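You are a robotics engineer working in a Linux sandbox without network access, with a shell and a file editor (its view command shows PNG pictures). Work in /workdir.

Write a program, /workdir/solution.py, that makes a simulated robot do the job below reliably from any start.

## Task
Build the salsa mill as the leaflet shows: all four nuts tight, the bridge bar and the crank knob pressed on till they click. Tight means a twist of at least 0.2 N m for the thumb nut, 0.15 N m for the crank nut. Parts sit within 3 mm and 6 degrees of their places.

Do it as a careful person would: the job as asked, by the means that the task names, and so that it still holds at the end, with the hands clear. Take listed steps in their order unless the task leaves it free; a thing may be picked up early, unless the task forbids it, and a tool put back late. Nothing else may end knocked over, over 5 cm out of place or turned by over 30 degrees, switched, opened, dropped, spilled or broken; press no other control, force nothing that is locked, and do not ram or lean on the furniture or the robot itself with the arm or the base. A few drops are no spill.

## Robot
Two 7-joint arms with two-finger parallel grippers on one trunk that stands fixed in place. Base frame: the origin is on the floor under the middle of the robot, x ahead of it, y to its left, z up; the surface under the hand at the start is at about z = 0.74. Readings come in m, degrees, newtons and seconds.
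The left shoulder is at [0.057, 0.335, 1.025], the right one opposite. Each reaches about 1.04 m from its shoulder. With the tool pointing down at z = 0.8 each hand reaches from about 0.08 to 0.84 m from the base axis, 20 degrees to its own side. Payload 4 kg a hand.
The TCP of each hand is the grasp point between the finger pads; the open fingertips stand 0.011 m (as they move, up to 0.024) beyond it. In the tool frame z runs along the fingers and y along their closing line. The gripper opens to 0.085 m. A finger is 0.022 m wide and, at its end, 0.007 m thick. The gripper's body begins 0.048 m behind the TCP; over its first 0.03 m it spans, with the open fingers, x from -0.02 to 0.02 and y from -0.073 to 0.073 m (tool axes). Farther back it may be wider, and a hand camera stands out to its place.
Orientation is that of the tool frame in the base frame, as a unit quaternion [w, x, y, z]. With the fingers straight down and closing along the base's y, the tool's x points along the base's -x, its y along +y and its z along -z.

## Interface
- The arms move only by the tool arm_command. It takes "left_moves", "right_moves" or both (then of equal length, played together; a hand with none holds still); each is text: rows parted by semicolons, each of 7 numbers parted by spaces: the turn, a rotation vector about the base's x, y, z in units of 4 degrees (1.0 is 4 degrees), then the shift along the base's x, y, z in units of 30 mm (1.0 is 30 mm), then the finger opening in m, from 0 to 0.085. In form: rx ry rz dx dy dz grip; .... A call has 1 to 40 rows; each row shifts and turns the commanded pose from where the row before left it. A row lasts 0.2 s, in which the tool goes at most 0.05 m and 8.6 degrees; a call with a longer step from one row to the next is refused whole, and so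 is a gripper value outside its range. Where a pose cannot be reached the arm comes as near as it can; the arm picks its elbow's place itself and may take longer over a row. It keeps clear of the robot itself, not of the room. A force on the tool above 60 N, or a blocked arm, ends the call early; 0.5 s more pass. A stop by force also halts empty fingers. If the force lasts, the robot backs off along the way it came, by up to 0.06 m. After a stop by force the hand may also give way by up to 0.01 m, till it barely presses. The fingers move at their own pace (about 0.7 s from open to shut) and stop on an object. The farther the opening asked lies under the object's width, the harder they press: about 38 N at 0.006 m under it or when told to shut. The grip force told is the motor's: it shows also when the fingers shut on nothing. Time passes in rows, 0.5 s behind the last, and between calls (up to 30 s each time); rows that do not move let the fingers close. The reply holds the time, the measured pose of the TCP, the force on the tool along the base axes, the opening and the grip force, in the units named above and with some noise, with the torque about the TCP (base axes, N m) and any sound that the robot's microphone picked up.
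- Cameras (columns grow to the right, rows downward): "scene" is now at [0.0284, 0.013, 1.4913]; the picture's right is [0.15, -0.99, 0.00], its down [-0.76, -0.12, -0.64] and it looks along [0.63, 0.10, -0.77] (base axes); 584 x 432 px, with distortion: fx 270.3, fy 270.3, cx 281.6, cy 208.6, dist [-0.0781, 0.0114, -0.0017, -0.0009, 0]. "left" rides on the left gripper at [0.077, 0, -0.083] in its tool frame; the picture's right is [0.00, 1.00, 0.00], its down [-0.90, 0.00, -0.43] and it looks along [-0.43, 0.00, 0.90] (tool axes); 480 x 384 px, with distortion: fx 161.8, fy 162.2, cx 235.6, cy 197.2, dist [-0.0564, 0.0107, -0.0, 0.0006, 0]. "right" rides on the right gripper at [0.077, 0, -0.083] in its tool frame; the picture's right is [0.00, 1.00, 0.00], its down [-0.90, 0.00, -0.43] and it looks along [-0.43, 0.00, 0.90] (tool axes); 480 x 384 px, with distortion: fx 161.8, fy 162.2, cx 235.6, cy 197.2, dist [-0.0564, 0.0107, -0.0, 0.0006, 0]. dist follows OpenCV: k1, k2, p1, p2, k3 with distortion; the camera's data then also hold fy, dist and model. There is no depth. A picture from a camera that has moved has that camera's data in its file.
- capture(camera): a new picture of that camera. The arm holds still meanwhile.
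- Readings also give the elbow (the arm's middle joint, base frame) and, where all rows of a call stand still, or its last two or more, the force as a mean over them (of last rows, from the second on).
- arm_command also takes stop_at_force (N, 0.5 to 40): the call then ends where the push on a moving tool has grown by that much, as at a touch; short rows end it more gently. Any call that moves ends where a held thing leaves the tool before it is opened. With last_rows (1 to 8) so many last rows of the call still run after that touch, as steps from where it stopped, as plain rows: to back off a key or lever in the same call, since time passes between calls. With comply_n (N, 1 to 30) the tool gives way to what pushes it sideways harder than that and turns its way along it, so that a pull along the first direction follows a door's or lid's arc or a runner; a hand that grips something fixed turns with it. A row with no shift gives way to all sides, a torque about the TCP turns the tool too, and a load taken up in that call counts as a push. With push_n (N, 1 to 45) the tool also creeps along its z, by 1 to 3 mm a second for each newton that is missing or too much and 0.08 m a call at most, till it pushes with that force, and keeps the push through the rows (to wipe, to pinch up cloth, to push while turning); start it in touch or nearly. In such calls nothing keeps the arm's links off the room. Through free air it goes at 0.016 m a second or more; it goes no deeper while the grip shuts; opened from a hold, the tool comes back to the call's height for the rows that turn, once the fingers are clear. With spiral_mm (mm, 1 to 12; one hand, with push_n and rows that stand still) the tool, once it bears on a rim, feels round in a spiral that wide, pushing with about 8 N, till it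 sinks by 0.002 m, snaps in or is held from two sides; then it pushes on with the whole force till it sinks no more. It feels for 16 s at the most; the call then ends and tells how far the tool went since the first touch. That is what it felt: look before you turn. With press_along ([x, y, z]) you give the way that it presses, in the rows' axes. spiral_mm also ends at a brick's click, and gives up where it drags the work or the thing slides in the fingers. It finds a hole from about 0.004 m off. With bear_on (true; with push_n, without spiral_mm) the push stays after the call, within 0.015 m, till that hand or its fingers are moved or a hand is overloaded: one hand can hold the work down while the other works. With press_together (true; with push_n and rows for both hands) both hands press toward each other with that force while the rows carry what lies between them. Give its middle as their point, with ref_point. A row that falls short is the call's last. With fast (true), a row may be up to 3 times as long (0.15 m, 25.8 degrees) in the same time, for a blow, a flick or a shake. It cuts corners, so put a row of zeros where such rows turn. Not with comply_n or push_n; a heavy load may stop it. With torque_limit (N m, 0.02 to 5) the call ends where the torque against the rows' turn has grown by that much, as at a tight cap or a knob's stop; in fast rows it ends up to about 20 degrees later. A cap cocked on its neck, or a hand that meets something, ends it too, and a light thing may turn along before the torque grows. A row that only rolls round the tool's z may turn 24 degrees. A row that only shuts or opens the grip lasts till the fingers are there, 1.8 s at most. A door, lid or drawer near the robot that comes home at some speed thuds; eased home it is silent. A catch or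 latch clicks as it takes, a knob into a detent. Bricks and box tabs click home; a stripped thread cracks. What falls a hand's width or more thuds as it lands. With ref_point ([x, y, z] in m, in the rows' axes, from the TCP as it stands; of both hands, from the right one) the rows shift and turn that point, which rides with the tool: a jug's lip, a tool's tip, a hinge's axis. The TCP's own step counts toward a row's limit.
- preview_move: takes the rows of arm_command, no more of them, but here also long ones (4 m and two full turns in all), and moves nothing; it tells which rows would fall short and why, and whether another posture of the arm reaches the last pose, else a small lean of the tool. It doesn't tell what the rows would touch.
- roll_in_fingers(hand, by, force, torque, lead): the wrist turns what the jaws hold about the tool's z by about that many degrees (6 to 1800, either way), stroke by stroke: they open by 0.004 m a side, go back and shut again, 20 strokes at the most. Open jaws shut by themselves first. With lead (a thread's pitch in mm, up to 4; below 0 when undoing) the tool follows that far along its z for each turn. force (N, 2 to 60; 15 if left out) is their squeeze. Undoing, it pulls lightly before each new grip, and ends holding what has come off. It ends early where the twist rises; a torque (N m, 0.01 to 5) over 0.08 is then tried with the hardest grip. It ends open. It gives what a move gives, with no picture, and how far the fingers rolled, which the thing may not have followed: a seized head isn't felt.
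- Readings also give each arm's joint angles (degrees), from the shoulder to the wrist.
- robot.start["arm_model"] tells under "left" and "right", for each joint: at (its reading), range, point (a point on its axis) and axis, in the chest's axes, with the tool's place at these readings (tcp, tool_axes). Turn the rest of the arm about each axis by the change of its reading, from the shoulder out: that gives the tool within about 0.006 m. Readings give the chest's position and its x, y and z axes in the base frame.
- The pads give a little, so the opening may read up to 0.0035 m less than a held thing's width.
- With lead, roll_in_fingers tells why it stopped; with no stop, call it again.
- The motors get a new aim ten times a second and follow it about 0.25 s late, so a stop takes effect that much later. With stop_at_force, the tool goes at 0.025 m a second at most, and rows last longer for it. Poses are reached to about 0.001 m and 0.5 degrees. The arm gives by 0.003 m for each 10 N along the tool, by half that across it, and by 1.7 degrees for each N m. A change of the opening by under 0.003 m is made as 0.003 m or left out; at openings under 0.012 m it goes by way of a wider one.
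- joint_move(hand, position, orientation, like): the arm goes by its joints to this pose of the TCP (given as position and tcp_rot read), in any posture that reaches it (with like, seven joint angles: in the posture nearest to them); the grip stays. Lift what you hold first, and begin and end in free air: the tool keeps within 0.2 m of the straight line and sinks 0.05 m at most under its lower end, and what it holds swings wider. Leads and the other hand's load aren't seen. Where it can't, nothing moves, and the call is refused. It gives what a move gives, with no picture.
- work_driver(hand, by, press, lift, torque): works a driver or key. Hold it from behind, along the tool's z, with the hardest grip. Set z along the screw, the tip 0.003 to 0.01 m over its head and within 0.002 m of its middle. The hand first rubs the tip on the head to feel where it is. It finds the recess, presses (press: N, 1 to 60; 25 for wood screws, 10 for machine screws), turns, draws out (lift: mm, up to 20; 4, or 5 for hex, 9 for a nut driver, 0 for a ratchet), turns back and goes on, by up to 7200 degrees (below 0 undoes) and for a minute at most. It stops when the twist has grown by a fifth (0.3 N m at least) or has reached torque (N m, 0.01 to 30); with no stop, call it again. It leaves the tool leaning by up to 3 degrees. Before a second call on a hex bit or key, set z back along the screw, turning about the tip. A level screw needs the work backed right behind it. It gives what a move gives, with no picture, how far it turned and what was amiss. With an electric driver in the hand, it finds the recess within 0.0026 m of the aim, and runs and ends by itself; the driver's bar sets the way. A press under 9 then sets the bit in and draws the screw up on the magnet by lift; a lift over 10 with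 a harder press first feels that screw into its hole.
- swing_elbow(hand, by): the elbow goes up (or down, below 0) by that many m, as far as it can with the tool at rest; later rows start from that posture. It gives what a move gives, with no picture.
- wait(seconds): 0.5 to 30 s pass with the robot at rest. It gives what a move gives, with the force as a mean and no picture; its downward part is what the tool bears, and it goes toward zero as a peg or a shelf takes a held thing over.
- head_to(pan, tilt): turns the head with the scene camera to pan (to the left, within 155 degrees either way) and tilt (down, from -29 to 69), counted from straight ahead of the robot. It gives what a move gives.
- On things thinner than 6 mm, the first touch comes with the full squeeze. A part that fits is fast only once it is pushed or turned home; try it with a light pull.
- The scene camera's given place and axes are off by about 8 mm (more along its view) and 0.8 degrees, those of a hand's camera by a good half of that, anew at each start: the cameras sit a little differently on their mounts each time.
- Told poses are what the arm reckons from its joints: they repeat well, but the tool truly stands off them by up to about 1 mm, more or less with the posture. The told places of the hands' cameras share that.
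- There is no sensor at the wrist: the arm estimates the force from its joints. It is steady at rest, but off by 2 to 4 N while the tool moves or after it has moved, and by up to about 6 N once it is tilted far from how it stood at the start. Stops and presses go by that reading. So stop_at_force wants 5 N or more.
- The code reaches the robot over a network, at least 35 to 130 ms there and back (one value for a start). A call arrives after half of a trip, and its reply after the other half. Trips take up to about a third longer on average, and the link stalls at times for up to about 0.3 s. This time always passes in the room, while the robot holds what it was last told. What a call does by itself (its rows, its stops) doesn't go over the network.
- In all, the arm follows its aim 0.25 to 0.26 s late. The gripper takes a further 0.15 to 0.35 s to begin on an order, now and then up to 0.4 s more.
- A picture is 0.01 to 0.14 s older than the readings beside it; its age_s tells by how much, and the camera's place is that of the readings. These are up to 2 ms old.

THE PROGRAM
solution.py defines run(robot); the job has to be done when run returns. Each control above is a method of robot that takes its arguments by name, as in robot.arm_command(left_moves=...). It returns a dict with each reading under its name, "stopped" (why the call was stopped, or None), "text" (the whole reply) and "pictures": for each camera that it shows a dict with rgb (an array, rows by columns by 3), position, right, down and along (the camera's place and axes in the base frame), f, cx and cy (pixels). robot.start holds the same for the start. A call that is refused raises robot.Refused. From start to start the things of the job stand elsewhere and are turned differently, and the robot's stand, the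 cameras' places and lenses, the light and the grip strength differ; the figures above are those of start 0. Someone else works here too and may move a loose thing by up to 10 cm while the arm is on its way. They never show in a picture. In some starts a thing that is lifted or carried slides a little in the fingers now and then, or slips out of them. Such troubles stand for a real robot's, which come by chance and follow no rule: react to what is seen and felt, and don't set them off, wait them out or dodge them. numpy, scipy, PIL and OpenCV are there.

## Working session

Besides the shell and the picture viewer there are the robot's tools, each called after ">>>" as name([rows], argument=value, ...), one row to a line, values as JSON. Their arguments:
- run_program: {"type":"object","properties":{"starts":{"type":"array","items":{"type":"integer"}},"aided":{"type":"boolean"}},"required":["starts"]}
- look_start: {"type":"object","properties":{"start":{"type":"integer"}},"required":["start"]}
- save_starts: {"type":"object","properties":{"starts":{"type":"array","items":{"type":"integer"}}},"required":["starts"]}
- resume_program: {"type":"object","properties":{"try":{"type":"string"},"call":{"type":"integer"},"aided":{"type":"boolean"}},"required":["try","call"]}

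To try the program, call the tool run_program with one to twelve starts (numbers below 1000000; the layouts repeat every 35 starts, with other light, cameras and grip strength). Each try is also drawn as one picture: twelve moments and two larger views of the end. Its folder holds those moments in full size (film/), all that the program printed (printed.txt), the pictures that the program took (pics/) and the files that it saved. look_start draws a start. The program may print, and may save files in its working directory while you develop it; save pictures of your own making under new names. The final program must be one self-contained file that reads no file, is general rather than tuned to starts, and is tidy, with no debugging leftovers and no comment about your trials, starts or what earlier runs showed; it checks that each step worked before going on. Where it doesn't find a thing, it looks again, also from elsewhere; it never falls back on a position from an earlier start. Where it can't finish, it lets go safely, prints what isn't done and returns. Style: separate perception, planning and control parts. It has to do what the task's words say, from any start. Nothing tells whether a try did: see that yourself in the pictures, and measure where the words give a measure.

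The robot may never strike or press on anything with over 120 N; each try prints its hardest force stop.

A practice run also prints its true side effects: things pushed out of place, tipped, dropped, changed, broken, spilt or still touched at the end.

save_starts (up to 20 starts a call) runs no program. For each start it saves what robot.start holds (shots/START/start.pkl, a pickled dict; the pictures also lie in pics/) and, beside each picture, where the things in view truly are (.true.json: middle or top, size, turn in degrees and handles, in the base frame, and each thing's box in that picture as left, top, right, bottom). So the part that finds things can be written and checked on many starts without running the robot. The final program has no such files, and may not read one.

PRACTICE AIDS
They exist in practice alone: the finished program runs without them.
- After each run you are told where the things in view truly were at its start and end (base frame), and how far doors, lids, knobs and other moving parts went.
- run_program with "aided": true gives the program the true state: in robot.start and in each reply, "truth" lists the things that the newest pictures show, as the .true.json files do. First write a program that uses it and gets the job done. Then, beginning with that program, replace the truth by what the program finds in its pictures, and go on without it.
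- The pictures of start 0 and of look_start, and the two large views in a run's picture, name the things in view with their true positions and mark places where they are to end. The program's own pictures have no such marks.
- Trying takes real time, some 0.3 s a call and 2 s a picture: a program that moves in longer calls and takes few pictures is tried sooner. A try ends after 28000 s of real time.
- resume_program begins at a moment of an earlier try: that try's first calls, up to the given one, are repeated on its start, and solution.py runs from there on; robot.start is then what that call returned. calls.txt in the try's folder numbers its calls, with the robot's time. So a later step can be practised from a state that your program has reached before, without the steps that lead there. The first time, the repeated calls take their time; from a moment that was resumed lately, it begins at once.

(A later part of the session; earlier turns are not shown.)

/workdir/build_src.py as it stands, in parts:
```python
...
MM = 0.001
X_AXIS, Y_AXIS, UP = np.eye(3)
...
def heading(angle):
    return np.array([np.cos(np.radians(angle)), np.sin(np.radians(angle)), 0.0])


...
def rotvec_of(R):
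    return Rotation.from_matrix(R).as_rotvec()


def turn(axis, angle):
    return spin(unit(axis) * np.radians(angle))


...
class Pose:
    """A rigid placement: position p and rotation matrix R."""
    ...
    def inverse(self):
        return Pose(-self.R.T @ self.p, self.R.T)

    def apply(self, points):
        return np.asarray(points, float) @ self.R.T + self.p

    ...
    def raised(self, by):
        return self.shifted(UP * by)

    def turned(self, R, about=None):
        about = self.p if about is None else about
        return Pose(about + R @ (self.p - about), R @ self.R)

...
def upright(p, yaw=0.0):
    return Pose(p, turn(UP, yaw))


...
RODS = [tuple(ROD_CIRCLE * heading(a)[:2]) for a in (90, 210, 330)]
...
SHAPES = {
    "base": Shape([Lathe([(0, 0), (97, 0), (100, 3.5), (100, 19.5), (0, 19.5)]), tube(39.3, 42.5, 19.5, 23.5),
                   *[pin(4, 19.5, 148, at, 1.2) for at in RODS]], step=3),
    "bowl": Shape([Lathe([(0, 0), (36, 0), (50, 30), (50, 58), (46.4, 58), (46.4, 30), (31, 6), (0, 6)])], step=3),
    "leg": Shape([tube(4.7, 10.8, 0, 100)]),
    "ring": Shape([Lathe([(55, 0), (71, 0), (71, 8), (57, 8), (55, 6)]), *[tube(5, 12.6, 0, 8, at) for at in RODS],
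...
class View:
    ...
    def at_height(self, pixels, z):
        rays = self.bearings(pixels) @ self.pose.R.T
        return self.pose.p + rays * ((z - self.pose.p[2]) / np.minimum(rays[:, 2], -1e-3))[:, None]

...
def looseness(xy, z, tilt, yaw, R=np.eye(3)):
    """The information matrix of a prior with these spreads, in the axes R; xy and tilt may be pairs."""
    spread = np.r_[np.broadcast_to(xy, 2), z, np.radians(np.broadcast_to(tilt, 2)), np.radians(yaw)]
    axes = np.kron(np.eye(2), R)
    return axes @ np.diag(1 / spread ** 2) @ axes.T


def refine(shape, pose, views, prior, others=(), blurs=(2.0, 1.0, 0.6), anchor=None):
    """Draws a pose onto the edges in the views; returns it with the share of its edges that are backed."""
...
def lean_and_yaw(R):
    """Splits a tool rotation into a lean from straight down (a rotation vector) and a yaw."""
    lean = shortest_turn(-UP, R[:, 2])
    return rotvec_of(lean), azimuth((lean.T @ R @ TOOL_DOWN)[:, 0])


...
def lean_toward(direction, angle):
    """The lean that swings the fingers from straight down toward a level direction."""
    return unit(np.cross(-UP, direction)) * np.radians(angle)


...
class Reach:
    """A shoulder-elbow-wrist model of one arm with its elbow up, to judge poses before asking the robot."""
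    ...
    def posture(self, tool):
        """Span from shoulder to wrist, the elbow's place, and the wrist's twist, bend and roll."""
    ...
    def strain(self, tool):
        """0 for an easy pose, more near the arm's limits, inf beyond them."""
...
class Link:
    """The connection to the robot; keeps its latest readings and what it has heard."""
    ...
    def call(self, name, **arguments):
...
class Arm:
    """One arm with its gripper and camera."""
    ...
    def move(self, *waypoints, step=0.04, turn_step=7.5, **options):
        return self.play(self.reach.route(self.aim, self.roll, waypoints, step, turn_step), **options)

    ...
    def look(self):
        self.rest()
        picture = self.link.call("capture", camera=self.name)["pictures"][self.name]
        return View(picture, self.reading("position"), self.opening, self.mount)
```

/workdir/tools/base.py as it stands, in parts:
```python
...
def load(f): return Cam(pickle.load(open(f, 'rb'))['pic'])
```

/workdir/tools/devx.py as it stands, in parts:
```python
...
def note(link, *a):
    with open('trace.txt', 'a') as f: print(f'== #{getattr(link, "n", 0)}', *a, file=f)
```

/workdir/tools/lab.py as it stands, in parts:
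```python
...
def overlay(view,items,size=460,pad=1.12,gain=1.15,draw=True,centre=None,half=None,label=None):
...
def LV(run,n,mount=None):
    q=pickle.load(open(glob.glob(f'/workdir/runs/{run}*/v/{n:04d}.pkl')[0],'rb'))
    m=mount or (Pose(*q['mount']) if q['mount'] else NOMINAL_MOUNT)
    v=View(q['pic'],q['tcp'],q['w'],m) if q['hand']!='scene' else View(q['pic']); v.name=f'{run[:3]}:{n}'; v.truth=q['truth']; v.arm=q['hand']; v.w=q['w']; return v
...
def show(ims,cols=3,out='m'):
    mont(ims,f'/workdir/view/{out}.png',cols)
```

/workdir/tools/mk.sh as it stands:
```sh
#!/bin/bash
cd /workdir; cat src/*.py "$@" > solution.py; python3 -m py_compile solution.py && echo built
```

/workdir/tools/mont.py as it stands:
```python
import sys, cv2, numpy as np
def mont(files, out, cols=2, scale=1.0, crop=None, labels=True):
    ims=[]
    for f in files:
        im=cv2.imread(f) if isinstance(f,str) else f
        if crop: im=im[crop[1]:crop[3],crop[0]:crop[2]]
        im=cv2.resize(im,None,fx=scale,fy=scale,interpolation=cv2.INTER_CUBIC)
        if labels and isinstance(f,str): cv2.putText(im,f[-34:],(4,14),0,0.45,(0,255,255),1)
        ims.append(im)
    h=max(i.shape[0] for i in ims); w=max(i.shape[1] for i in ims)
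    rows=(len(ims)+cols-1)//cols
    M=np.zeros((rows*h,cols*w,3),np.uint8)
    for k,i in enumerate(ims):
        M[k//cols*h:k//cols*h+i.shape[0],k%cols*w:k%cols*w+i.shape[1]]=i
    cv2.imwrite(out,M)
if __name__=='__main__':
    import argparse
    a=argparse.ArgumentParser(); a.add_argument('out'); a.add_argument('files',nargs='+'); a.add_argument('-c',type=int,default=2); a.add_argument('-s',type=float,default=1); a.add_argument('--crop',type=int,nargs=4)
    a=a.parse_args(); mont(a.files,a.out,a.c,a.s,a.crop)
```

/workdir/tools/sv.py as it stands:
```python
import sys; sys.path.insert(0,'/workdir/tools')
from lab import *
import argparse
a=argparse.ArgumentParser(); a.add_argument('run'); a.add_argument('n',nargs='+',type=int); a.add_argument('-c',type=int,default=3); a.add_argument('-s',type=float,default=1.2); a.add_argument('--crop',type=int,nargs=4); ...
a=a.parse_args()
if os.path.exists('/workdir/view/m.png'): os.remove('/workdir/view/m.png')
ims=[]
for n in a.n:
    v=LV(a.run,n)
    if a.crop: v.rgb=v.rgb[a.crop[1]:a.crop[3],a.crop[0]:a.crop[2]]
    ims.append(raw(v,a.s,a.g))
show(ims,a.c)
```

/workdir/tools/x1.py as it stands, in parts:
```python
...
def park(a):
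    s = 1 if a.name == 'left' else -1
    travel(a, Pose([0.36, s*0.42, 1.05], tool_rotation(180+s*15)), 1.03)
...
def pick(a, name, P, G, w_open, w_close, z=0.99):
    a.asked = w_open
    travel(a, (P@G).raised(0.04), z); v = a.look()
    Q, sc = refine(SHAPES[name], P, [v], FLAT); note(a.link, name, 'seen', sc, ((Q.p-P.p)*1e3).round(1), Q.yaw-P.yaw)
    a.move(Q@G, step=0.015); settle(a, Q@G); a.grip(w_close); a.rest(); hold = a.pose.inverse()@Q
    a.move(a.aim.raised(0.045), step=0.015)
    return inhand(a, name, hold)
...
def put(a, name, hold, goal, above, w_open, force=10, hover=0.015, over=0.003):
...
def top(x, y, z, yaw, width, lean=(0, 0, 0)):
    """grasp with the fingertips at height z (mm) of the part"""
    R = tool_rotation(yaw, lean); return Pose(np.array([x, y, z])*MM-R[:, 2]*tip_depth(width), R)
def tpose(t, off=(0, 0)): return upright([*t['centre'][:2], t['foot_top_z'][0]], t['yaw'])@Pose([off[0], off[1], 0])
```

View /workdir/view/m.png

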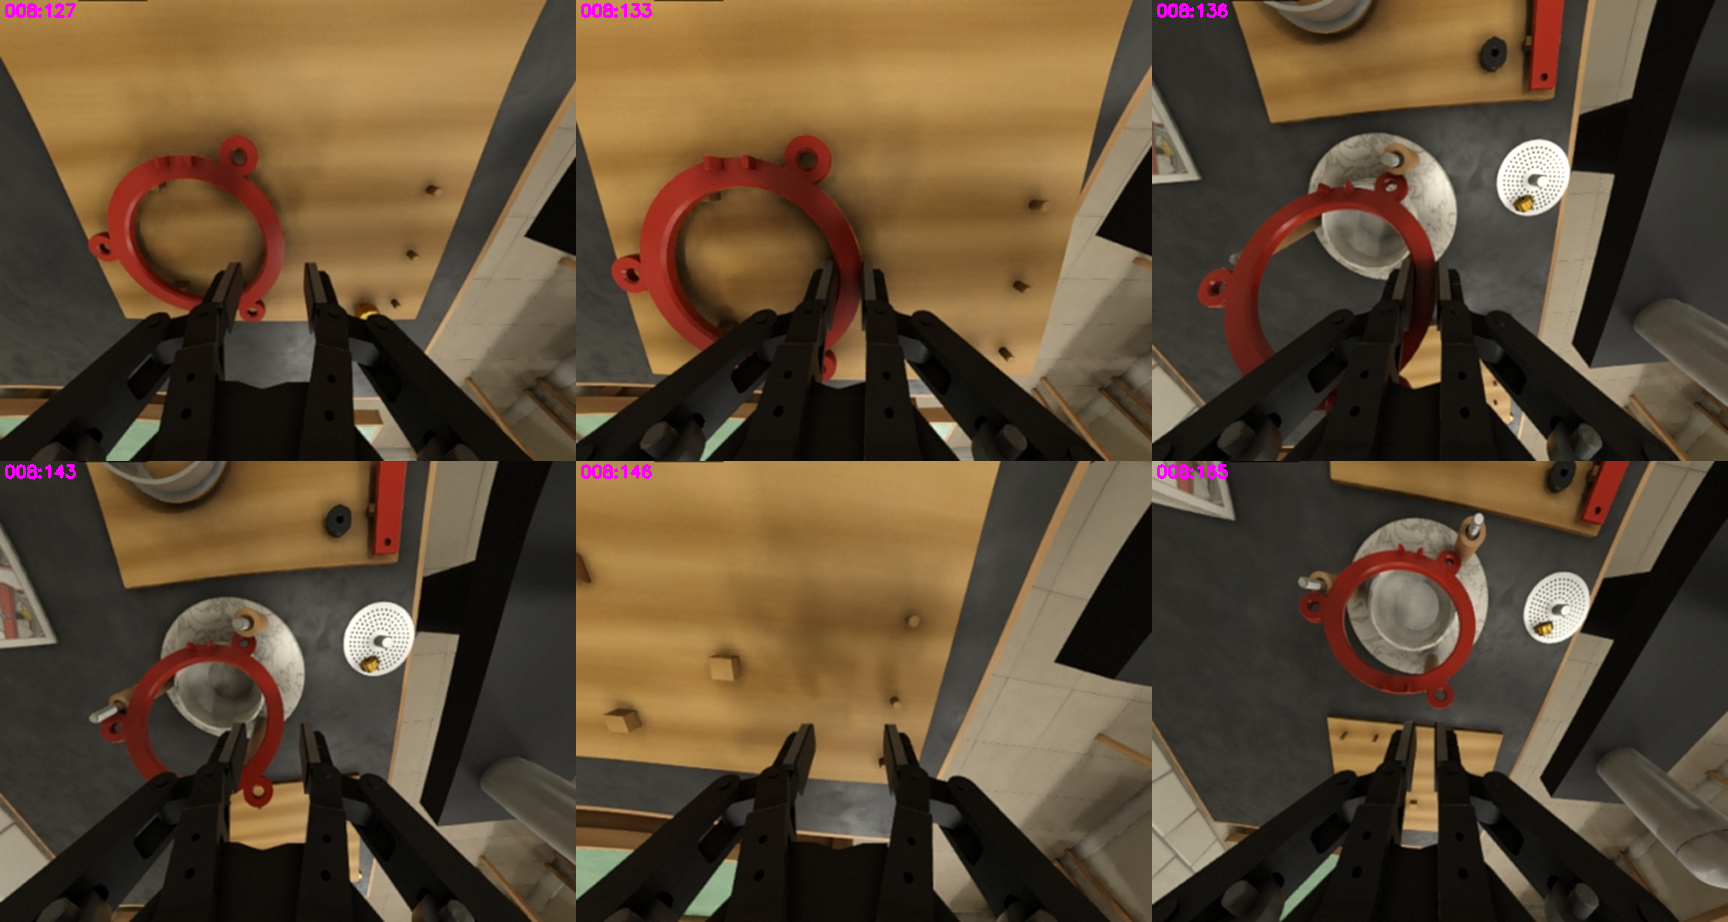

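```bash
cd /workdir && cat > /tmp/t.py <<'EOF'
import sys; sys.path.insert(0,'/workdir/tools')
from lab import *
v=LV('008_start9',146)
px=np.array([(724,664),(621,717),(580,565),(912,621),(896,703)],float); px=(px-[576,461])/1.2
print(v.at_height(px[:3],0.764)); print(v.at_height(px[3:],0.772))
for t in LV('008_start9',127).truth: print(t)
EOF
python3 /tmp/t.py; cat tools/rect.py
```

```text
[[0.5063 0.4991 0.764 ]
 [0.6054 0.5618 0.764 ]
 [0.5893 0.448  0.764 ]]
[[0.379  0.4483 0.772 ]
 [0.3749 0.5068 0.772 ]]
{'name': 'mill base', 'centre': [0.545, 0.089, 0.814], 'size': [0.2, 0.2, 0.148], 'yaw': -95.0, 'tilt': 0, 'foot_top_z': [0.74, 0.888]}
{'name': 'catch bowl', 'centre': [0.544, 0.088, 0.789], 'size': [0.1, 0.1, 0.058], 'yaw': -61.0, 'tilt': 0, 'foot_top_z': [0.76, 0.818]}
{'name': 'mill leg', 'centre': [0.499, 0.023, 0.81], 'size': [0.022, 0.022, 0.1], 'yaw': -89.0, 'tilt': 0, 'foot_top_z': [0.76, 0.86]}
{'name': 'mill leg', 'centre': [0.511, 0.162, 0.81], 'size': [0.022, 0.022, 0.1], 'yaw': -88.0, 'tilt': 0, 'foot_top_z': [0.76, 0.86]}
{'name': 'mill leg', 'centre': [0.625, 0.081, 0.81], 'size': [0.022, 0.022, 0.1], 'yaw': -88.0, 'tilt': 0, 'foot_top_z': [0.76, 0.86]}
{'name': 'carrier ring', 'centre': [0.582, 0.446, 0.772], 'size': [0.165, 0.163, 0.016], 'yaw': -88.0, 'tilt': 0, 'foot_top_z': [0.764, 0.78]}
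{'name': 'hopper', 'centre': [0.563, -0.163, 0.789], 'size': [0.18, 0.134, 0.074], 'yaw': 171.0, 'tilt': 0, 'foot_top_z': [0.752, 0.826]}
{'name': 'sieve disc', 'centre': [0.338, 0.06, 0.753], 'size': [0.099, 0.099, 0.026], 'yaw': 173.0, 'tilt': 0, 'foot_top_z': [0.74, 0.766]}
{'name': 'paddle rotor', 'centre': [0.431, -0.328, 0.795], 'size': [0.09, 0.026, 0.086], 'yaw': -108.0, 'tilt': 0, 'foot_top_z': [0.752, 0.838]}
{'name': 'coil spring', 'centre': [0.69, -0.301, 0.751], 'size': [0.02, 0.02, 0.022], 'yaw': -122.0, 'tilt': 0, 'foot_top_z': [0.74, 0.762]}
{'name': 'crank arm', 'centre': [0.35, -0.284, 0.78], 'size': [0.086, 0.022, 0.032], 'yaw': -90.0, 'tilt': 0, 'foot_top_z': [0.764, 0.796]}
{'name': 'thumb nut', 'centre': [0.436, 0.584, 0.748], 'size': [0.026, 0.026, 0.016], 'yaw': 92.0, 'tilt': 0, 'foot_top_z': [0.74, 0.756]}
{'name': 'thumb nut', 'centre': [0.409, 0.524, 0.76], 'size': [0.026, 0.026, 0.016], 'yaw': -118.0, 'tilt': 0, 'foot_top_z': [0.752, 0.768]}
{'name': 'bridge bar', 'centre': [0.35, -0.13, 0.768], 'size': [0.18, 0.026, 0.008], 'yaw': -90.0, 'tilt': 0, 'foot_top_z': [0.764, 0.772]}
{'name': 'crank nut', 'centre': [0.401, -0.075, 0.76], 'size': [0.028, 0.028, 0.016], 'yaw': -91.0, 'tilt': 0, 'foot_top_z': [0.752, 0.768]}
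{'name': 'crank knob', 'centre': [0.664, -0.39, 0.753], 'size': [0.028, 0.028, 0.044], 'yaw': -114.0, 'tilt': 84, 'foot_top_z': [0.737, 0.769]}
import sys; sys.path.insert(0,'/workdir/tools')
from base import *
from cal0 import mounted
from mont import mont
CAL=pickle.load(open('/workdir/tools/cal4.pkl','rb'))
def cam(run,n,h): return mounted(load(f'/workdir/runs/{run}_start4/{n}.pkl'),CAL[h])
def rect(c,O,U,V,ur,vr,s=4,gain=1.2,grid=10,label=''):
    u=np.arange(ur[0],ur[1],1/s); v=np.arange(vr[1],vr[0],-1/s); uu,vv=np.meshgrid(u,v)
    P=np.array(O)+uu.reshape(-1,1)*1e-3*np.array(U)+vv.reshape(-1,1)*1e-3*np.array(V)
    m=c.project(P).reshape(len(v),len(u),2).astype(np.float32)
    im=cv2.convertScaleAbs(cv2.remap(c.rgb[:,:,::-1],m,None,cv2.INTER_CUBIC),alpha=gain); o=im.copy()
    for a in range(int(np.ceil(ur[0]/grid))*grid,ur[1],grid):
        x=int(round((a-ur[0])*s)); cv2.line(o,(x,0),(x,len(v)),(255,255,0),1)
    for a in range(int(np.ceil(vr[0]/grid))*grid,vr[1],grid):
        y=int(round((vr[1]-a)*s)); cv2.line(o,(0,y),(len(u),y),(255,255,0),1)
    im=cv2.addWeighted(im,0.7,o,0.3,0)
    for a in range(int(np.ceil(ur[0]/grid/2))*grid*2,ur[1],grid*2): cv2.putText(im,str(a),(int((a-ur[0])*s)-6,len(v)-4),0,0.4,(255,0,255),1)
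    for a in range(int(np.ceil(vr[0]/grid))*grid,vr[1],grid): cv2.putText(im,str(a),(1,int((vr[1]-a)*s)+4),0,0.4,(255,0,255),1)
    cv2.putText(im,label,(40,16),0,0.6,(0,0,255),2)
    return im
```

```bash
cd /workdir && cat >> tools/x1.py <<'EOF'
def resume(robot):
    s0 = pickle.load(open('/workdir/shots/9/start.pkl', 'rb')); st = pickle.load(open('/workdir/tools/state9.pkl', 'rb'))
    for k in ('arm_model', 'chest position', 'chest axes'): robot.start.setdefault(k, s0[k])
    link = Link(robot); L, R = Arm(link, 'left'), Arm(link, 'right')
    L.mount, R.mount = Pose(*st['left']), Pose(*st['right'])
    T0 = LV9
    return link, L, R, Pose(*st['B']), lambda n: [t for t in T0 if t['name'] == n]
LV9 = pickle.load(open('/workdir/runs/008_start9/v/0127.pkl', 'rb'))['truth']
def tp(t, off=(0, 0)): return tpose(t, off).raised(-0.0015)
EOF
cat > exp.py <<'EOF'
def run(robot):
    link, L, R, B, get = resume(robot)
    P = tp(get('carrier ring')[0], (0, -0.011))
    hold = pick(L, 'ring', P, top(*(63*heading(300)[:2]), -6, 210, 0.016), 0.04, 0.0)
    put(L, 'ring', hold, B@Pose([0, 0, .12]), 0.0285, 0.035)
    L.look()
    P = upright(tp(get('thumb nut')[1]).p, 0)
    hold = pick(L, 'thumb nut', P, top(0, 0, 5, 140, 0.025), 0.045, 0.012)
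    put(L, 'thumb nut', hold, upright(B.apply(np.r_[RODS[1], 128]*MM)), 0.0205, None, force=6)
    L.look()
    for k in range(2):
        link.call('roll_in_fingers', hand='left', by=720, lead=1.5, torque=0.3); L.aim = L.pose; L.asked = L.opening; L.look()
        note(link, [t for t in link.truth if t['name'] == 'thumb nut'])
EOF
tools/mk.sh tools/devx.py tools/x1.py exp.py
```

```text
built
```

>>> resume_program(try="008_start9", call=124, aided=true)

```text
start 9: the program ran to its end; ended at 334 s after 47 calls; force stops 0; side effects: none; picture: runs/009_start9/film.png
truly, at the start (base frame, m): mill base middle [0.545, 0.089, 0.814], turned -95.0 degrees; catch bowl middle [0.392, 0.282, 0.781], turned -61.0 degrees; mill leg middle [0.657, 0.273, 0.802], turned -88.0 degrees; mill leg middle [0.597, 0.271, 0.802], turned -88.0 degrees; mill leg middle [0.537, 0.269, 0.802], turned -88.0 degrees; carrier ring middle [0.582, 0.446, 0.772], turned -88.0 degrees; hopper middle [0.563, -0.163, 0.789], turned 171.0 degrees; sieve disc middle [0.338, 0.06, 0.753], turned 173.0 degrees; paddle rotor middle [0.431, -0.328, 0.795], turned -108.0 degrees; coil spring middle [0.69, -0.301, 0.751], turned -122.0 degrees; crank arm middle [0.35, -0.284, 0.78], turned -90.0 degrees; thumb nut middle [0.336, 0.604, 0.748], turned 21.0 degrees; thumb nut middle [0.436, 0.584, 0.748], turned 92.0 degrees; thumb nut middle [0.409, 0.524, 0.76], turned -118.0 degrees; bridge bar middle [0.35, -0.13, 0.768], turned -90.0 degrees; crank nut middle [0.401, -0.075, 0.76], turned -91.0 degrees
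truly, at the end (base frame, m): mill base middle [0.545, 0.089, 0.814], turned -95.0 degrees; catch bowl middle [0.544, 0.088, 0.789], turned -61.0 degrees; mill leg middle [0.499, 0.023, 0.81], turned -89.0 degrees; mill leg middle [0.511, 0.162, 0.81], turned -88.0 degrees; mill leg middle [0.625, 0.081, 0.81], turned -88.0 degrees; carrier ring middle [0.557, 0.088, 0.868], turned -95.0 degrees; hopper middle [0.563, -0.163, 0.789], turned 171.0 degrees; sieve disc middle [0.338, 0.06, 0.753], turned 173.0 degrees; paddle rotor middle [0.431, -0.328, 0.795], turned -108.0 degrees; coil spring middle [0.69, -0.301, 0.751], turned -122.0 degrees; crank arm middle [0.35, -0.284, 0.78], turned -90.0 degrees; thumb nut middle [0.336, 0.604, 0.748], turned 21.0 degrees; thumb nut middle [0.436, 0.584, 0.748], turned 92.0 degrees; thumb nut middle [0.511, 0.161, 0.879], turned -117.0 degrees; bridge bar middle [0.35, -0.13, 0.768], turned -90.0 degrees; crank nut middle [0.401, -0.075, 0.76], turned -91.0 degrees
```

```bash
cd /workdir && cat > tools/tr.sh <<'EOF'
#!/bin/bash
# compact trace: tr.sh RUN [from-line]
f=$(ls -d /workdir/runs/$1*/trace.txt | head -1)
tail -n +${2:-1} $f | grep -vE ' wait |settle' | sed -E "s/ q=\[[^]]*\]//; s/; the commanded pose now lies on the row's line, as far along as the tool got//; s/the force on the tool changed by as much as was asked/FORCE/; s/ \((left|right) hand\)//; s/arm_ +//; s/np.float64//g" | cut -c1-${3:-330}
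EOF
chmod +x tools/tr.sh; tools/tr.sh 009; python3 tools/sv.py 009 3 9 12 19 36 39 -s 1.2; ls runs/009_start9/v
```

```text
#1 t=176 l p=[0.5176 0.4116 0.8203] F=[-0.9, 0.0, 1.8] T=[-0.12, -0.16, -0.06] w=0.0407 gf=0.0 
== #3 ring seen 0.5610851245288155 [-0.6  0.1  0.8] 0.07877123833739574
#4 t=178 l p=[0.5176 0.4116 0.7813] F=[-0.5, 0.6, 2.7] T=[-0.21, -0.24, 0.0] w=0.0407 gf=0.1 
#5 t=179 l p=[0.517  0.4123 0.7813] F=[-0.4, 0.0, 2.4] T=[-0.03, -0.21, 0.12] w=0.0407 gf=0.0 
#6 t=180 l p=[0.5165 0.4122 0.7815] F=[0.6, -0.4, 1.4] T=[0.09, -0.36, 0.08] w=0.0165 gf=32.3 
#8 t=183 l p=[0.5164 0.4117 0.8263] F=[0.5, 1.8, -2.0] T=[-0.35, 0.06, -0.29] w=0.0165 gf=32.8 
== #10 ring inhand 0.5755244669690022 [  0.6 -63.5  18.2] [ -0.3 -62.7  18. ] [-0.218   0.0016 -0.6268]
#11 t=188 l p=[0.4887 0.0615 0.9197] F=[-1.1, 1.6, -1.4] T=[-0.53, -0.21, -0.02] w=0.0165 gf=32.8 
== #13 ring inhand 0.6025221120404629 [ -0.3 -62.7  18. ] [ -0.2 -62.6  17.9] [-0.0994 -0.0315 -0.0094]
#14 t=190 l p=[0.488  0.0619 0.9067] F=[-0.2, 0.8, 0.3] T=[-0.27, -0.22, 0.12] w=0.0165 gf=33.0 
#15 t=191 l p=[0.4876 0.0629 0.9073] F=[-0.4, 0.6, -0.2] T=[-0.3, -0.15, -0.12] w=0.0165 gf=32.4 
#16 t=193 l {'stop_at_force': 10} p=[0.4882 0.0631 0.8772] F=[0.1, -1.3, 3.1] T=[0.19, -0.01, 0.09] w=0.0165 gf=32.7 ["stopped in row 7: FORCE"]
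== #16 ring seated? [ 0.5 -0.   1.3]
#17 t=194 l p=[0.4882 0.0631 0.8772] F=[0.4, -1.2, 2.6] T=[0.11, -0.08, 0.07] w=0.0348 gf=0.1 
#18 t=196 l p=[0.4873 0.0632 0.928 ] F=[-0.4, -0.3, -0.3] T=[-0.01, -0.3, -0.21] w=0.0348 gf=0.1 
#21 t=201 l p=[0.408  0.5241 0.8191] F=[-0.2, 0.4, 0.8] T=[-0.12, -0.23, -0.2] w=0.0449 gf=0.0 
== #23 thumb nut seen 0.6293384626176622 [-1.4  1.2 -0.1] 0.0017537332942816947
#24 t=204 l p=[0.4069 0.5254 0.7788] F=[0.0, 0.6, 1.5] T=[-0.04, -0.09, -0.11] w=0.0449 gf=0.0 
#25 t=205 l p=[0.4078 0.5251 0.7794] F=[-0.4, 0.4, 0.1] T=[-0.08, -0.25, 0.08] w=0.0449 gf=0.1 
#26 t=206 l p=[0.4077 0.525  0.7793] F=[-0.6, 0.3, 0.2] T=[-0.07, -0.27, 0.09] w=0.0253 gf=32.6 
#28 t=209 l p=[0.4074 0.5254 0.8248] F=[0.1, 0.6, -1.6] T=[0.05, -0.42, -0.3] w=0.0253 gf=32.7 
== #30 thumb nut inhand 0.7207883187962902 [-0.2 -0.1 28.9] [-0.1  0.3 29.2] [-0.391   2.4667  0.0238]
#31 t=214 l p=[0.5115 0.1605 0.9301] F=[-1.8, 0.8, 1.5] T=[-0.17, -0.54, 0.12] w=0.0253 gf=33.4 
== #33 thumb nut inhand 0.6122457831682239 [-0.1  0.3 29.2] [-0.2  0.4 29.4] [-0.4423  0.1748  0.0302]
#34 t=216 l p=[0.5115 0.1603 0.9186] F=[0.2, 0.6, 0.3] T=[-0.09, -0.08, -0.16] w=0.0253 gf=32.8 
#35 t=217 l p=[0.5124 0.1615 0.9185] F=[-0.5, -0.3, -0.3] T=[0.05, -0.22, -0.16] w=0.0253 gf=32.8 
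#36 t=218 l p=[0.5126 0.1604 0.9182] F=[-0.7, -0.3, 0.0] T=[-0.01, -0.27, -0.22] w=0.0253 gf=32.7 
#37 t=219 l p=[0.5113 0.1615 0.9192] F=[-0.3, -0.5, 1.0] T=[0.17, -0.3, -0.3] w=0.0253 gf=32.6 
#38 t=220 l p=[0.5121 0.1607 0.919 ] F=[-0.2, 0.3, 1.1] T=[-0.1, -0.12, -0.08] w=0.0253 gf=32.4 
#39 t=221 l {'stop_at_force': 6} p=[0.5114 0.1614 0.9025] F=[-3.1, -0.3, 1.9] T=[-0.15, -0.26, -0.01] w=0.0253 gf=32.9 ["stopped in row 5: FORCE"]
== #39 thumb nut seated? [-0.8  0.5  6.9]
#42 t=272 l roll {'hand': 'left', 'by': 720, 'lead': 1.5, 'torque': 0.3} p=[0.5117 0.1608 0.8982] F=[-0.3, -1.4, 0.6] T=[0.4, -0.4, -0.19] w=0.0385 gf=0.1 ['fingers rolled: 720.0', 'strokes: 5']
== #44 [{'name': 'thumb nut', 'centre': [0.436, 0.584, 0.748], 'size': [0.026, 0.026, 0.016], 'yaw': 92.0, 'tilt': 0, 'foot_top_z': [0.74, 0.756]}, {'name': 'thumb nut', 'centre': [0.511, 0.161, 0.881], 'size': [0.026, 0.026, 0.016], 'yaw': -116.0, 'tilt': 0, 'foot_top_z': [0.873, 0.889]}]
#45 t=333 l roll {'hand': 'left', 'by': 720, 'lead': 1.5, 'torque': 0.3} p=[0.5113 0.1612 0.8951] F=[-1.5, 1.1, 0.7] T=[-0.25, -0.47, 0.02] w=0.0385 gf=0.1 ['fingers rolled: 720.0', 'strokes: 5']
== #47 [{'name': 'thumb nut', 'centre': [0.436, 0.584, 0.748], 'size': [0.026, 0.026, 0.016], 'yaw': 92.0, 'tilt': 0, 'foot_top_z': [0.74, 0.756]}, {'name': 'thumb nut', 'centre': [0.511, 0.161, 0.879], 'size': [0.026, 0.026, 0.016], 'yaw': -117.0, 'tilt': 0, 'foot_top_z': [0.87, 0.887]}]
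0003.pkl
0010.pkl
0013.pkl
0020.pkl
0023.pkl
0030.pkl
0033.pkl
0041.pkl
0044.pkl
0047.pklTraceback (most recent call last):
  File "/workdir/tools/sv.py", line 9, in <module>
    v=LV(a.run,n)
  File "/workdir/tools/lab.py", line 46, in LV
    q=pickle.load(open(glob.glob(f'/workdir/runs/{run}*/v/{n:04d}.pkl')[0],'rb'))
                       ~~~~~~~~~~~~~~~~~~~~~~~~~~~~~~~~~~~~~~~~~~~~~~~~^^^
IndexError: list index out of range
```

```bash
cd /workdir && tail -n 5 runs/009_start9/calls.txt | cut -c1-200; python3 tools/sv.py 009 10 13 20 30 33 41 -s 1.6 --crop 60 40 420 320
```

```text
167 272.9 s wait
168 273.1 s capture
169 332.9 s roll_in_fingers
170 334.0 s wait
171 334.0 s capture
```

View /workdir/view/m.png

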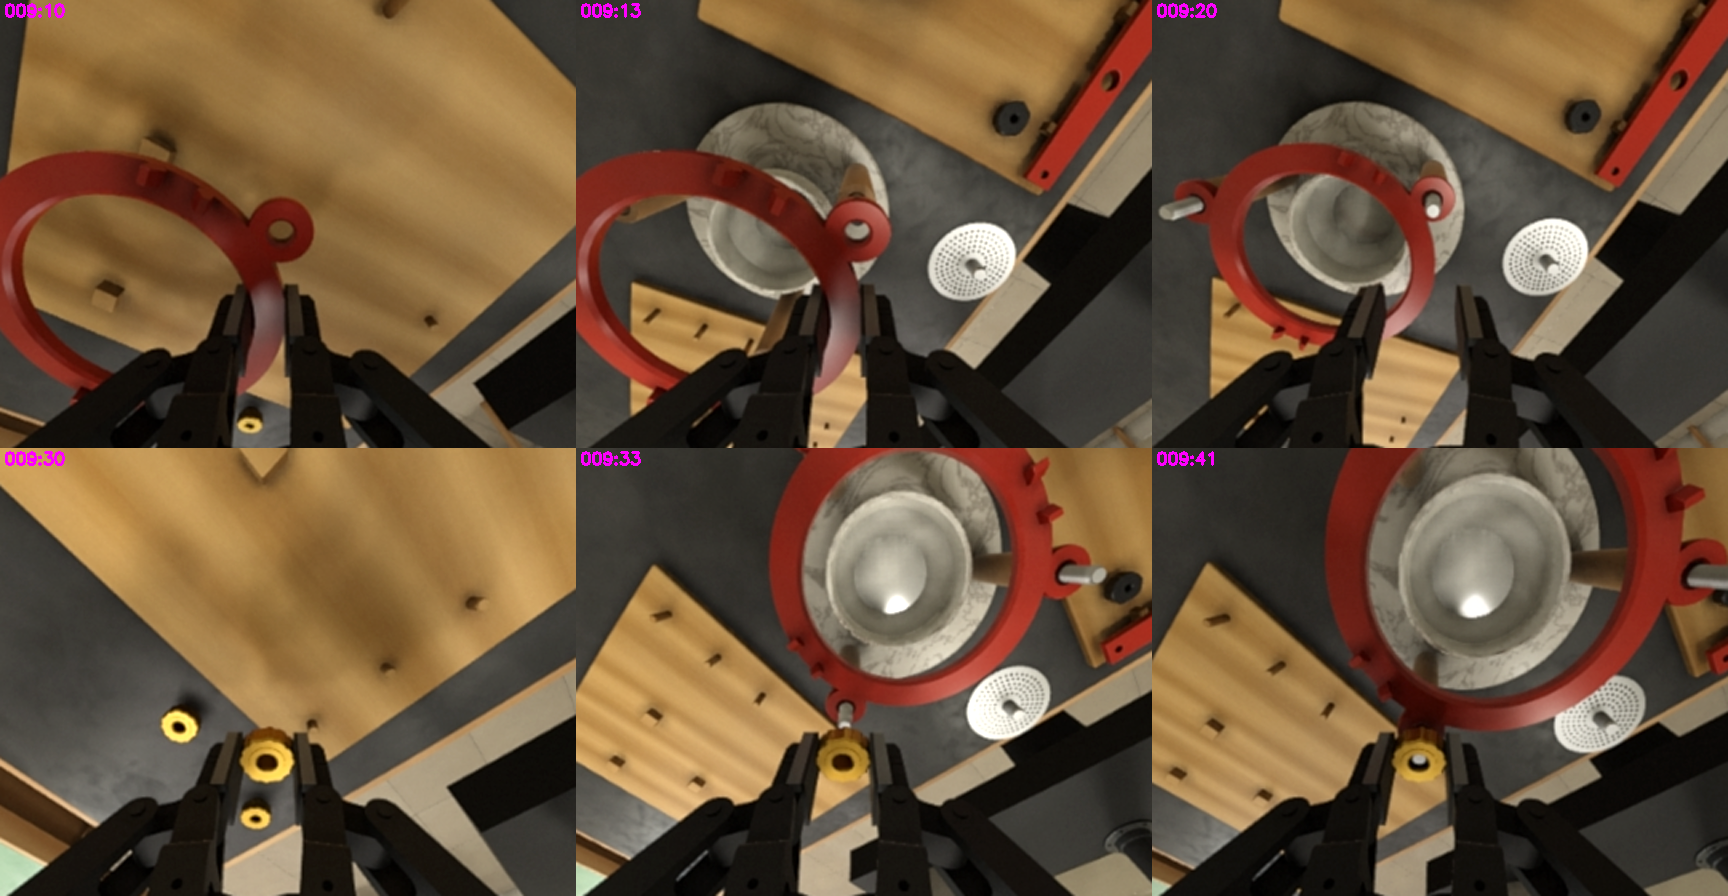

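```bash
cd /workdir && cat >> tools/x1.py <<'EOF'
def tru(link, name): note(link, name, [(t['centre'], t['yaw'], t['tilt']) for t in link.truth if t['name'] == name])
def screw(a, torque, n=3, by=1800):
    for k in range(n):
        r = a.link.call('roll_in_fingers', hand=a.name, by=by, lead=1.25, torque=torque); a.aim = a.pose; a.asked = a.opening
        if 'stopped:' in r['text'] or r['stopped']: break
    note(a.link, 'keys', {k: v for k, v in r.items() if not k.startswith(('left', 'right', 'chest', 'head', 'text', 'truth'))})
EOF
cat > exp.py <<'EOF'
def run(robot):
    link, L, R, B, get = resume(robot)
    screw(L, 0.3); L.move(L.aim.raised(0.05)); L.look(); tru(link, 'thumb nut')
    for xy, k in (((0.336, 0.604), 0), ((0.436, 0.584), 2)):
        P = upright([*xy, 0.7385], 0)
        hold = pick(L, 'thumb nut', P, top(0, 0, 5, 140, 0.025), 0.045, 0.012)
        put(L, 'thumb nut', hold, upright(B.apply(np.r_[RODS[k], 128]*MM)), 0.0205, None, force=6)
        screw(L, 0.3, by=2400 if 0 else 1800); L.move(L.aim.raised(0.05)); L.look(); tru(link, 'thumb nut')
    park(L)
    P = tp(get('hopper')[0])
    a = 70; out = heading(a)
    G = top(*(60.5*out[:2]), 43, a+90, 0.004, lean_toward(-out, 16.6))
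    note(link, 'hopper grasp', (P@G).p, lean_and_yaw((P@G).R))
    hold = pick(R, 'hopper', P, G, 0.03, 0.0)
    put(R, 'hopper', hold, B@upright([0, 0, .108], 180), 0.025, 0.025); R.look(); tru(link, 'hopper')
EOF
tools/mk.sh tools/devx.py tools/x1.py exp.py; python3 - <<'EOF'
import sys; sys.path.insert(0,'/workdir/tools')
from lab import *
exec(open('/workdir/tools/x1.py').read())
s0 = pickle.load(open('/workdir/shots/9/start.pkl', 'rb'))
rc=Reach(s0["arm_model"]['right'], Pose(s0["chest position"], np.array(s0["chest axes"]).T))
P=tp([t for t in LV9 if t['name']=='hopper'][0]); B=upright([.5446,.0885,.7385],-95.2)
for gy in (0,180):
  for a in range(0,360,30):
    for f in (90,-90):
        out=heading(a); G = top(*(60.5*out[:2]), 43, a+f, 0.004, lean_toward(-out, 16.6))
        s=rc.strain(P@G),rc.strain((B@upright([0,0,.14],gy))@G)
        if np.isfinite(s).all(): print(gy,a,f,np.round(s,2),round(rc.posture(P@G)[4]),round(rc.posture((B@upright([0,0,.14],gy))@G)[4]))
EOF
```

```text
built
0 0 90 [0.28 1.19] -26 -152
0 0 -90 [1.62 0.  ] 154 28
0 30 -90 [1.21 0.  ] 84 -1
0 60 90 [2.04 4.03] -159 157
0 60 -90 [0.15 2.38] 21 -23
0 240 90 [0. 0.] 67 4
0 270 90 [0. 0.] 46 -24
0 270 -90 [0.13 1.49] -134 156
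0 300 90 [0. 0.] 26 -64
0 300 -90 [1.32 0.  ] -154 116
0 330 90 [0. 0.] 5 -112
180 60 90 [2.04 0.  ] -159 4
180 90 -90 [0.   1.49] -8 156
180 120 90 [1.08 0.  ] 151 -64
180 120 -90 [0. 0.] -29 116
180 150 90 [0.06 0.  ] 131 -112
180 150 -90 [0. 0.] -49 68
180 180 90 [0.   1.19] 111 -152
180 180 -90 [0. 0.] -69 28
180 210 -90 [0. 0.] -92 -1
180 240 90 [0.   4.03] 67 157
180 240 -90 [0.   2.38] -113 -23
```

```bash
cd /workdir && sed -i 's/a = 70; out/a = 270; out/; s/upright(\[0, 0, .108\], 180)/upright([0, 0, .108], 0)/' exp.py && tools/mk.sh tools/devx.py tools/x1.py exp.py
```

```text
built
```

>>> resume_program(try="009_start9", call=169, aided=true)

```text
start 9: the program ran to its end; ended at 504 s after 72 calls; force stops 0; side effects: none; picture: runs/010_start9/film.png
truly, at the start (base frame, m): mill base middle [0.545, 0.089, 0.814], turned -95.0 degrees; catch bowl middle [0.392, 0.282, 0.781], turned -61.0 degrees; mill leg middle [0.657, 0.273, 0.802], turned -88.0 degrees; mill leg middle [0.597, 0.271, 0.802], turned -88.0 degrees; mill leg middle [0.537, 0.269, 0.802], turned -88.0 degrees; carrier ring middle [0.582, 0.446, 0.772], turned -88.0 degrees; hopper middle [0.563, -0.163, 0.789], turned 171.0 degrees; sieve disc middle [0.338, 0.06, 0.753], turned 173.0 degrees; paddle rotor middle [0.431, -0.328, 0.795], turned -108.0 degrees; coil spring middle [0.69, -0.301, 0.751], turned -122.0 degrees; crank arm middle [0.35, -0.284, 0.78], turned -90.0 degrees; thumb nut middle [0.336, 0.604, 0.748], turned 21.0 degrees; thumb nut middle [0.436, 0.584, 0.748], turned 92.0 degrees; thumb nut middle [0.409, 0.524, 0.76], turned -118.0 degrees; bridge bar middle [0.35, -0.13, 0.768], turned -90.0 degrees; crank nut middle [0.401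, -0.075, 0.76], turned -91.0 degrees
truly, at the end (base frame, m): mill base middle [0.544, 0.089, 0.814], turned -95.0 degrees; catch bowl middle [0.544, 0.088, 0.789], turned -61.0 degrees; mill leg middle [0.499, 0.023, 0.81], turned -89.0 degrees; mill leg middle [0.511, 0.162, 0.81], turned -88.0 degrees; mill leg middle [0.625, 0.081, 0.81], turned -88.0 degrees; carrier ring middle [0.557, 0.087, 0.868], turned -95.0 degrees; hopper middle [0.546, 0.088, 0.885], turned -95.0 degrees; sieve disc middle [0.338, 0.06, 0.753], turned 173.0 degrees; paddle rotor middle [0.431, -0.328, 0.795], turned -108.0 degrees; coil spring middle [0.69, -0.301, 0.751], turned -122.0 degrees; crank arm middle [0.35, -0.284, 0.78], turned -90.0 degrees; thumb nut middle [0.488, 0.572, 0.748], turned 89.0 degrees; thumb nut middle [0.409, 0.524, 0.76], turned -118.0 degrees; bridge bar middle [0.35, -0.13, 0.768], turned -90.0 degrees; crank nut middle [0.401, -0.075, 0.76], turned -91.0 degrees; crank knob middle [0.664, -0.39, 0.753], turned -114.0 degrees
```

```bash
cd /workdir && tools/tr.sh 010 1 300 | grep -vE '^#[0-9]+ t=[0-9]+ [lr] p=.*[0-9] $'
```

```text
#1 t=231 l roll {'hand': 'left', 'by': 1800, 'lead': 1.25, 'torque': 0.3} p=[0.5125 0.1603 0.9213] F=[-1.1, -0.2, 1.8] T=[-0.07, -0.34, -0.21] w=0.0 gf=26.4 ['fingers rolled: 0.0', 'strokes: 0', 'stopped: the jaws are shut, and hold nothing']
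== #1 keys {'stopped': 'the jaws are shut, and hold nothing', 't': 230.8, 'fingers rolled': 0.0, 'strokes': 0, 'pictures': {}}
== #4 thumb nut [([0.436, 0.584, 0.748], 92.0, 0)]
== #7 thumb nut seen 0.6850741708152539 [-0.8  0.7 -0.1] 0.0023569149645929857
== #13 thumb nut inhand 0.7113176389430975 [ 0.3  0.2 28.5] [-0.1  0.2 28.8] [-0.701   1.794  -0.0077]
== #16 thumb nut inhand 0.6872952095752137 [-0.1  0.2 28.8] [-0.4  0.5 29.1] [-1.2178 -1.5354  0.1164]
#22 t=256 l {'stop_at_force': 6} p=[0.6239 0.0812 0.9135] F=[-0.5, 0.3, 2.8] T=[0.01, -0.26, -0.04] w=0.026 gf=33.5 ["stopped in row 3: FORCE"]
== #22 thumb nut seated? [-0.5  0.  18.1]
#23 t=278 l roll {'hand': 'left', 'by': 1800, 'lead': 1.25, 'torque': 0.3} p=[0.6236 0.0793 0.9155] F=[-0.2, -0.2, 2.2] T=[-0.04, -0.18, 0.11] w=0.0 gf=26.3 ['fingers rolled: 150.0', 'strokes: 2', 'stopped: the grip shut on nothing']
== #23 keys {'stopped': 'the grip shut on nothing', 't': 278.5, 'fingers rolled': 150.0, 'strokes': 2, 'pictures': {}}
== #26 thumb nut [([0.624, 0.081, 0.884], -129.0, 0), ([0.436, 0.584, 0.748], 92.0, 0), ([0.409, 0.524, 0.76], -118.0, 0)]
== #29 thumb nut seen 0.01983445243043443 [ 1.  -1.2 -0. ] -0.0009602691120337597
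== #38 thumb nut inhand 0.10164156782366263 [ 0.3  0.5 28.5] [-0.4  0.  28.5] [-0.3482  0.0193 -0.0063]
== #41 thumb nut inhand 0.24329669823715241 [-0.4  0.  28.5] [ 0.6  0.1 28.5] [-0.2725 -0.6887  0.0182]
#47 t=308 l {'stop_at_force': 6} p=[0.4982 0.0242 0.8921] F=[0.9, -0.4, 3.5] T=[-0.01, -0.07, 0.09] w=0.0117 gf=0.1 
== #47 thumb nut seated? [ 0.6  0.  -2.6]
#48 t=372 l roll {'hand': 'left', 'by': 1800, 'lead': 1.25, 'torque': 0.3} p=[0.499  0.0238 0.8927] F=[-0.3, -1.5, -0.4] T=[0.22, -0.36, -0.01] w=0.0141 gf=0.1 ['fingers rolled: 730.0', 'strokes: 7']
#49 t=431 l roll {'hand': 'left', 'by': 1800, 'lead': 1.25, 'torque': 0.3} p=[0.498  0.0236 0.8936] F=[-1.5, 0.1, 0.4] T=[-0.13, -0.24, -0.2] w=0.0141 gf=0.1 ['fingers rolled: 720.0', 'strokes: 5']
#50 t=472 l roll {'hand': 'left', 'by': 1800, 'lead': 1.25, 'torque': 0.3} p=[0.4983 0.0235 0.894 ] F=[0.0, -0.4, 1.6] T=[0.0, -0.27, -0.01] w=0.0143 gf=0.0 ['fingers rolled: 281.0', 'strokes: 4', 'stopped: it turns too hard, or the strokes slip, at about 0.17 N m']
== #50 keys {'stopped': 'it turns too hard, or the strokes slip, at about 0.17 N m', 't': 472.2, 'fingers rolled': 281.0, 'strokes': 4, 'pictures': {}}
== #53 thumb nut []
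== #54 hopper grasp [ 0.5735 -0.0964  0.8167] (array([-0.2862,  0.0453,  0.    ]), (170.99999999999997))
== #57 hopper seen 0.6956142202744598 [ 0.4 -0.3  1.6] 0.35347407679643084
== #63 hopper inhand 0.39738906246919065 [-0.1 44.1 84.3] [-0.1 40.3 84. ] [ 2.5827 -0.699   1.0965]
== #66 hopper inhand 0.361402713466933 [-0.1 40.3 84. ] [-0.2 38.7 83.8] [ 1.5174 -0.2933 -1.5126]
#68 t=500 r {'stop_at_force': 10} p=[0.4771 0.0942 0.9167] F=[-0.7, 0.2, -1.2] T=[-0.06, 0.11, -0.06] w=0.002 gf=27.6 ["stopped in row 7: FORCE"]
== #68 hopper seated? [-1.   0.2  6.6]
== #72 hopper [([0.546, 0.088, 0.885], -95.0, 0)]
```

View /workdir/runs/010_start9/film.png

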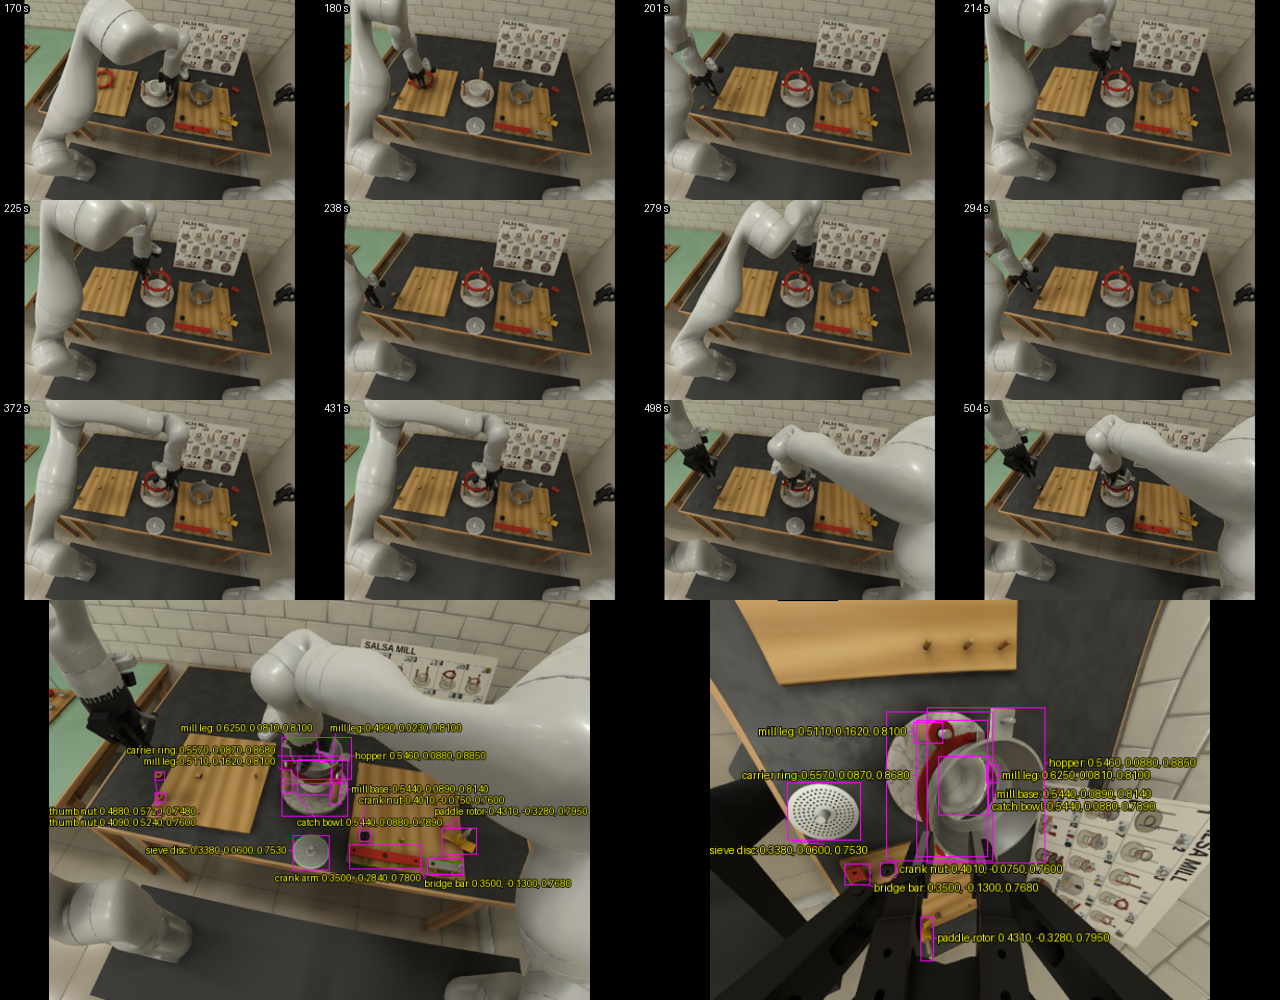

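```bash
cd /workdir && cat > /tmp/t.py <<'EOF'
import sys; sys.path.insert(0,'/workdir/tools')
from lab import *
exec(open('/workdir/tools/x1.py').read())
out=heading(270); G = top(*(60.5*out[:2]), 43, 360, 0.004, lean_toward(-out, 16.6))
ims=[]
for n in (63,66):
    v=LV('010',n); best=None
    for rx in (0,3,6,9):
        h0=G.inverse().turned(turn(X_AXIS,rx),np.array([0,0,.012]))
        Q,sc=refine(SHAPES['hopper'],v.tool@h0,[v],looseness((.003,.002),.002,6,6,v.tool.R),blurs=(3,2,1,.6,.6)); h=v.tool.inverse()@Q
        print(n,rx,round(sc,2),(h.p*1e3).round(1),np.degrees(rotvec_of(h.R@G.R)).round(1))
        if best is None or sc>best[0]: best=(sc,Q)
    ims+= [overlay(v,[(SHAPES['hopper'],best[1])],size=700)]
show(ims,2)
EOF
rm view/m.png; python3 /tmp/t.py
```

```text
63 0 0.63 [ 0.1 39.2 86.2] [ 5.  -0.  -0.5]
63 3 0.62 [ 0.1 39.2 86.2] [ 5.  -0.1 -0.5]
63 6 0.62 [ 0.  39.2 86.2] [ 5.  -0.1 -0.5]
63 9 0.63 [ 0.  39.3 86.3] [ 5.  -0.1 -0.5]
66 0 0.35 [-0.8 42.1 85.5] [ 0.6 -1.  -0.1]
66 3 0.63 [ 0.4 38.6 88.9] [ 5.4  0.1 -0.4]
66 6 0.63 [ 0.3 38.6 88.9] [ 5.4  0.1 -0.3]
66 9 0.63 [ 0.3 38.6 89. ] [ 5.4  0.1 -0.3]
```

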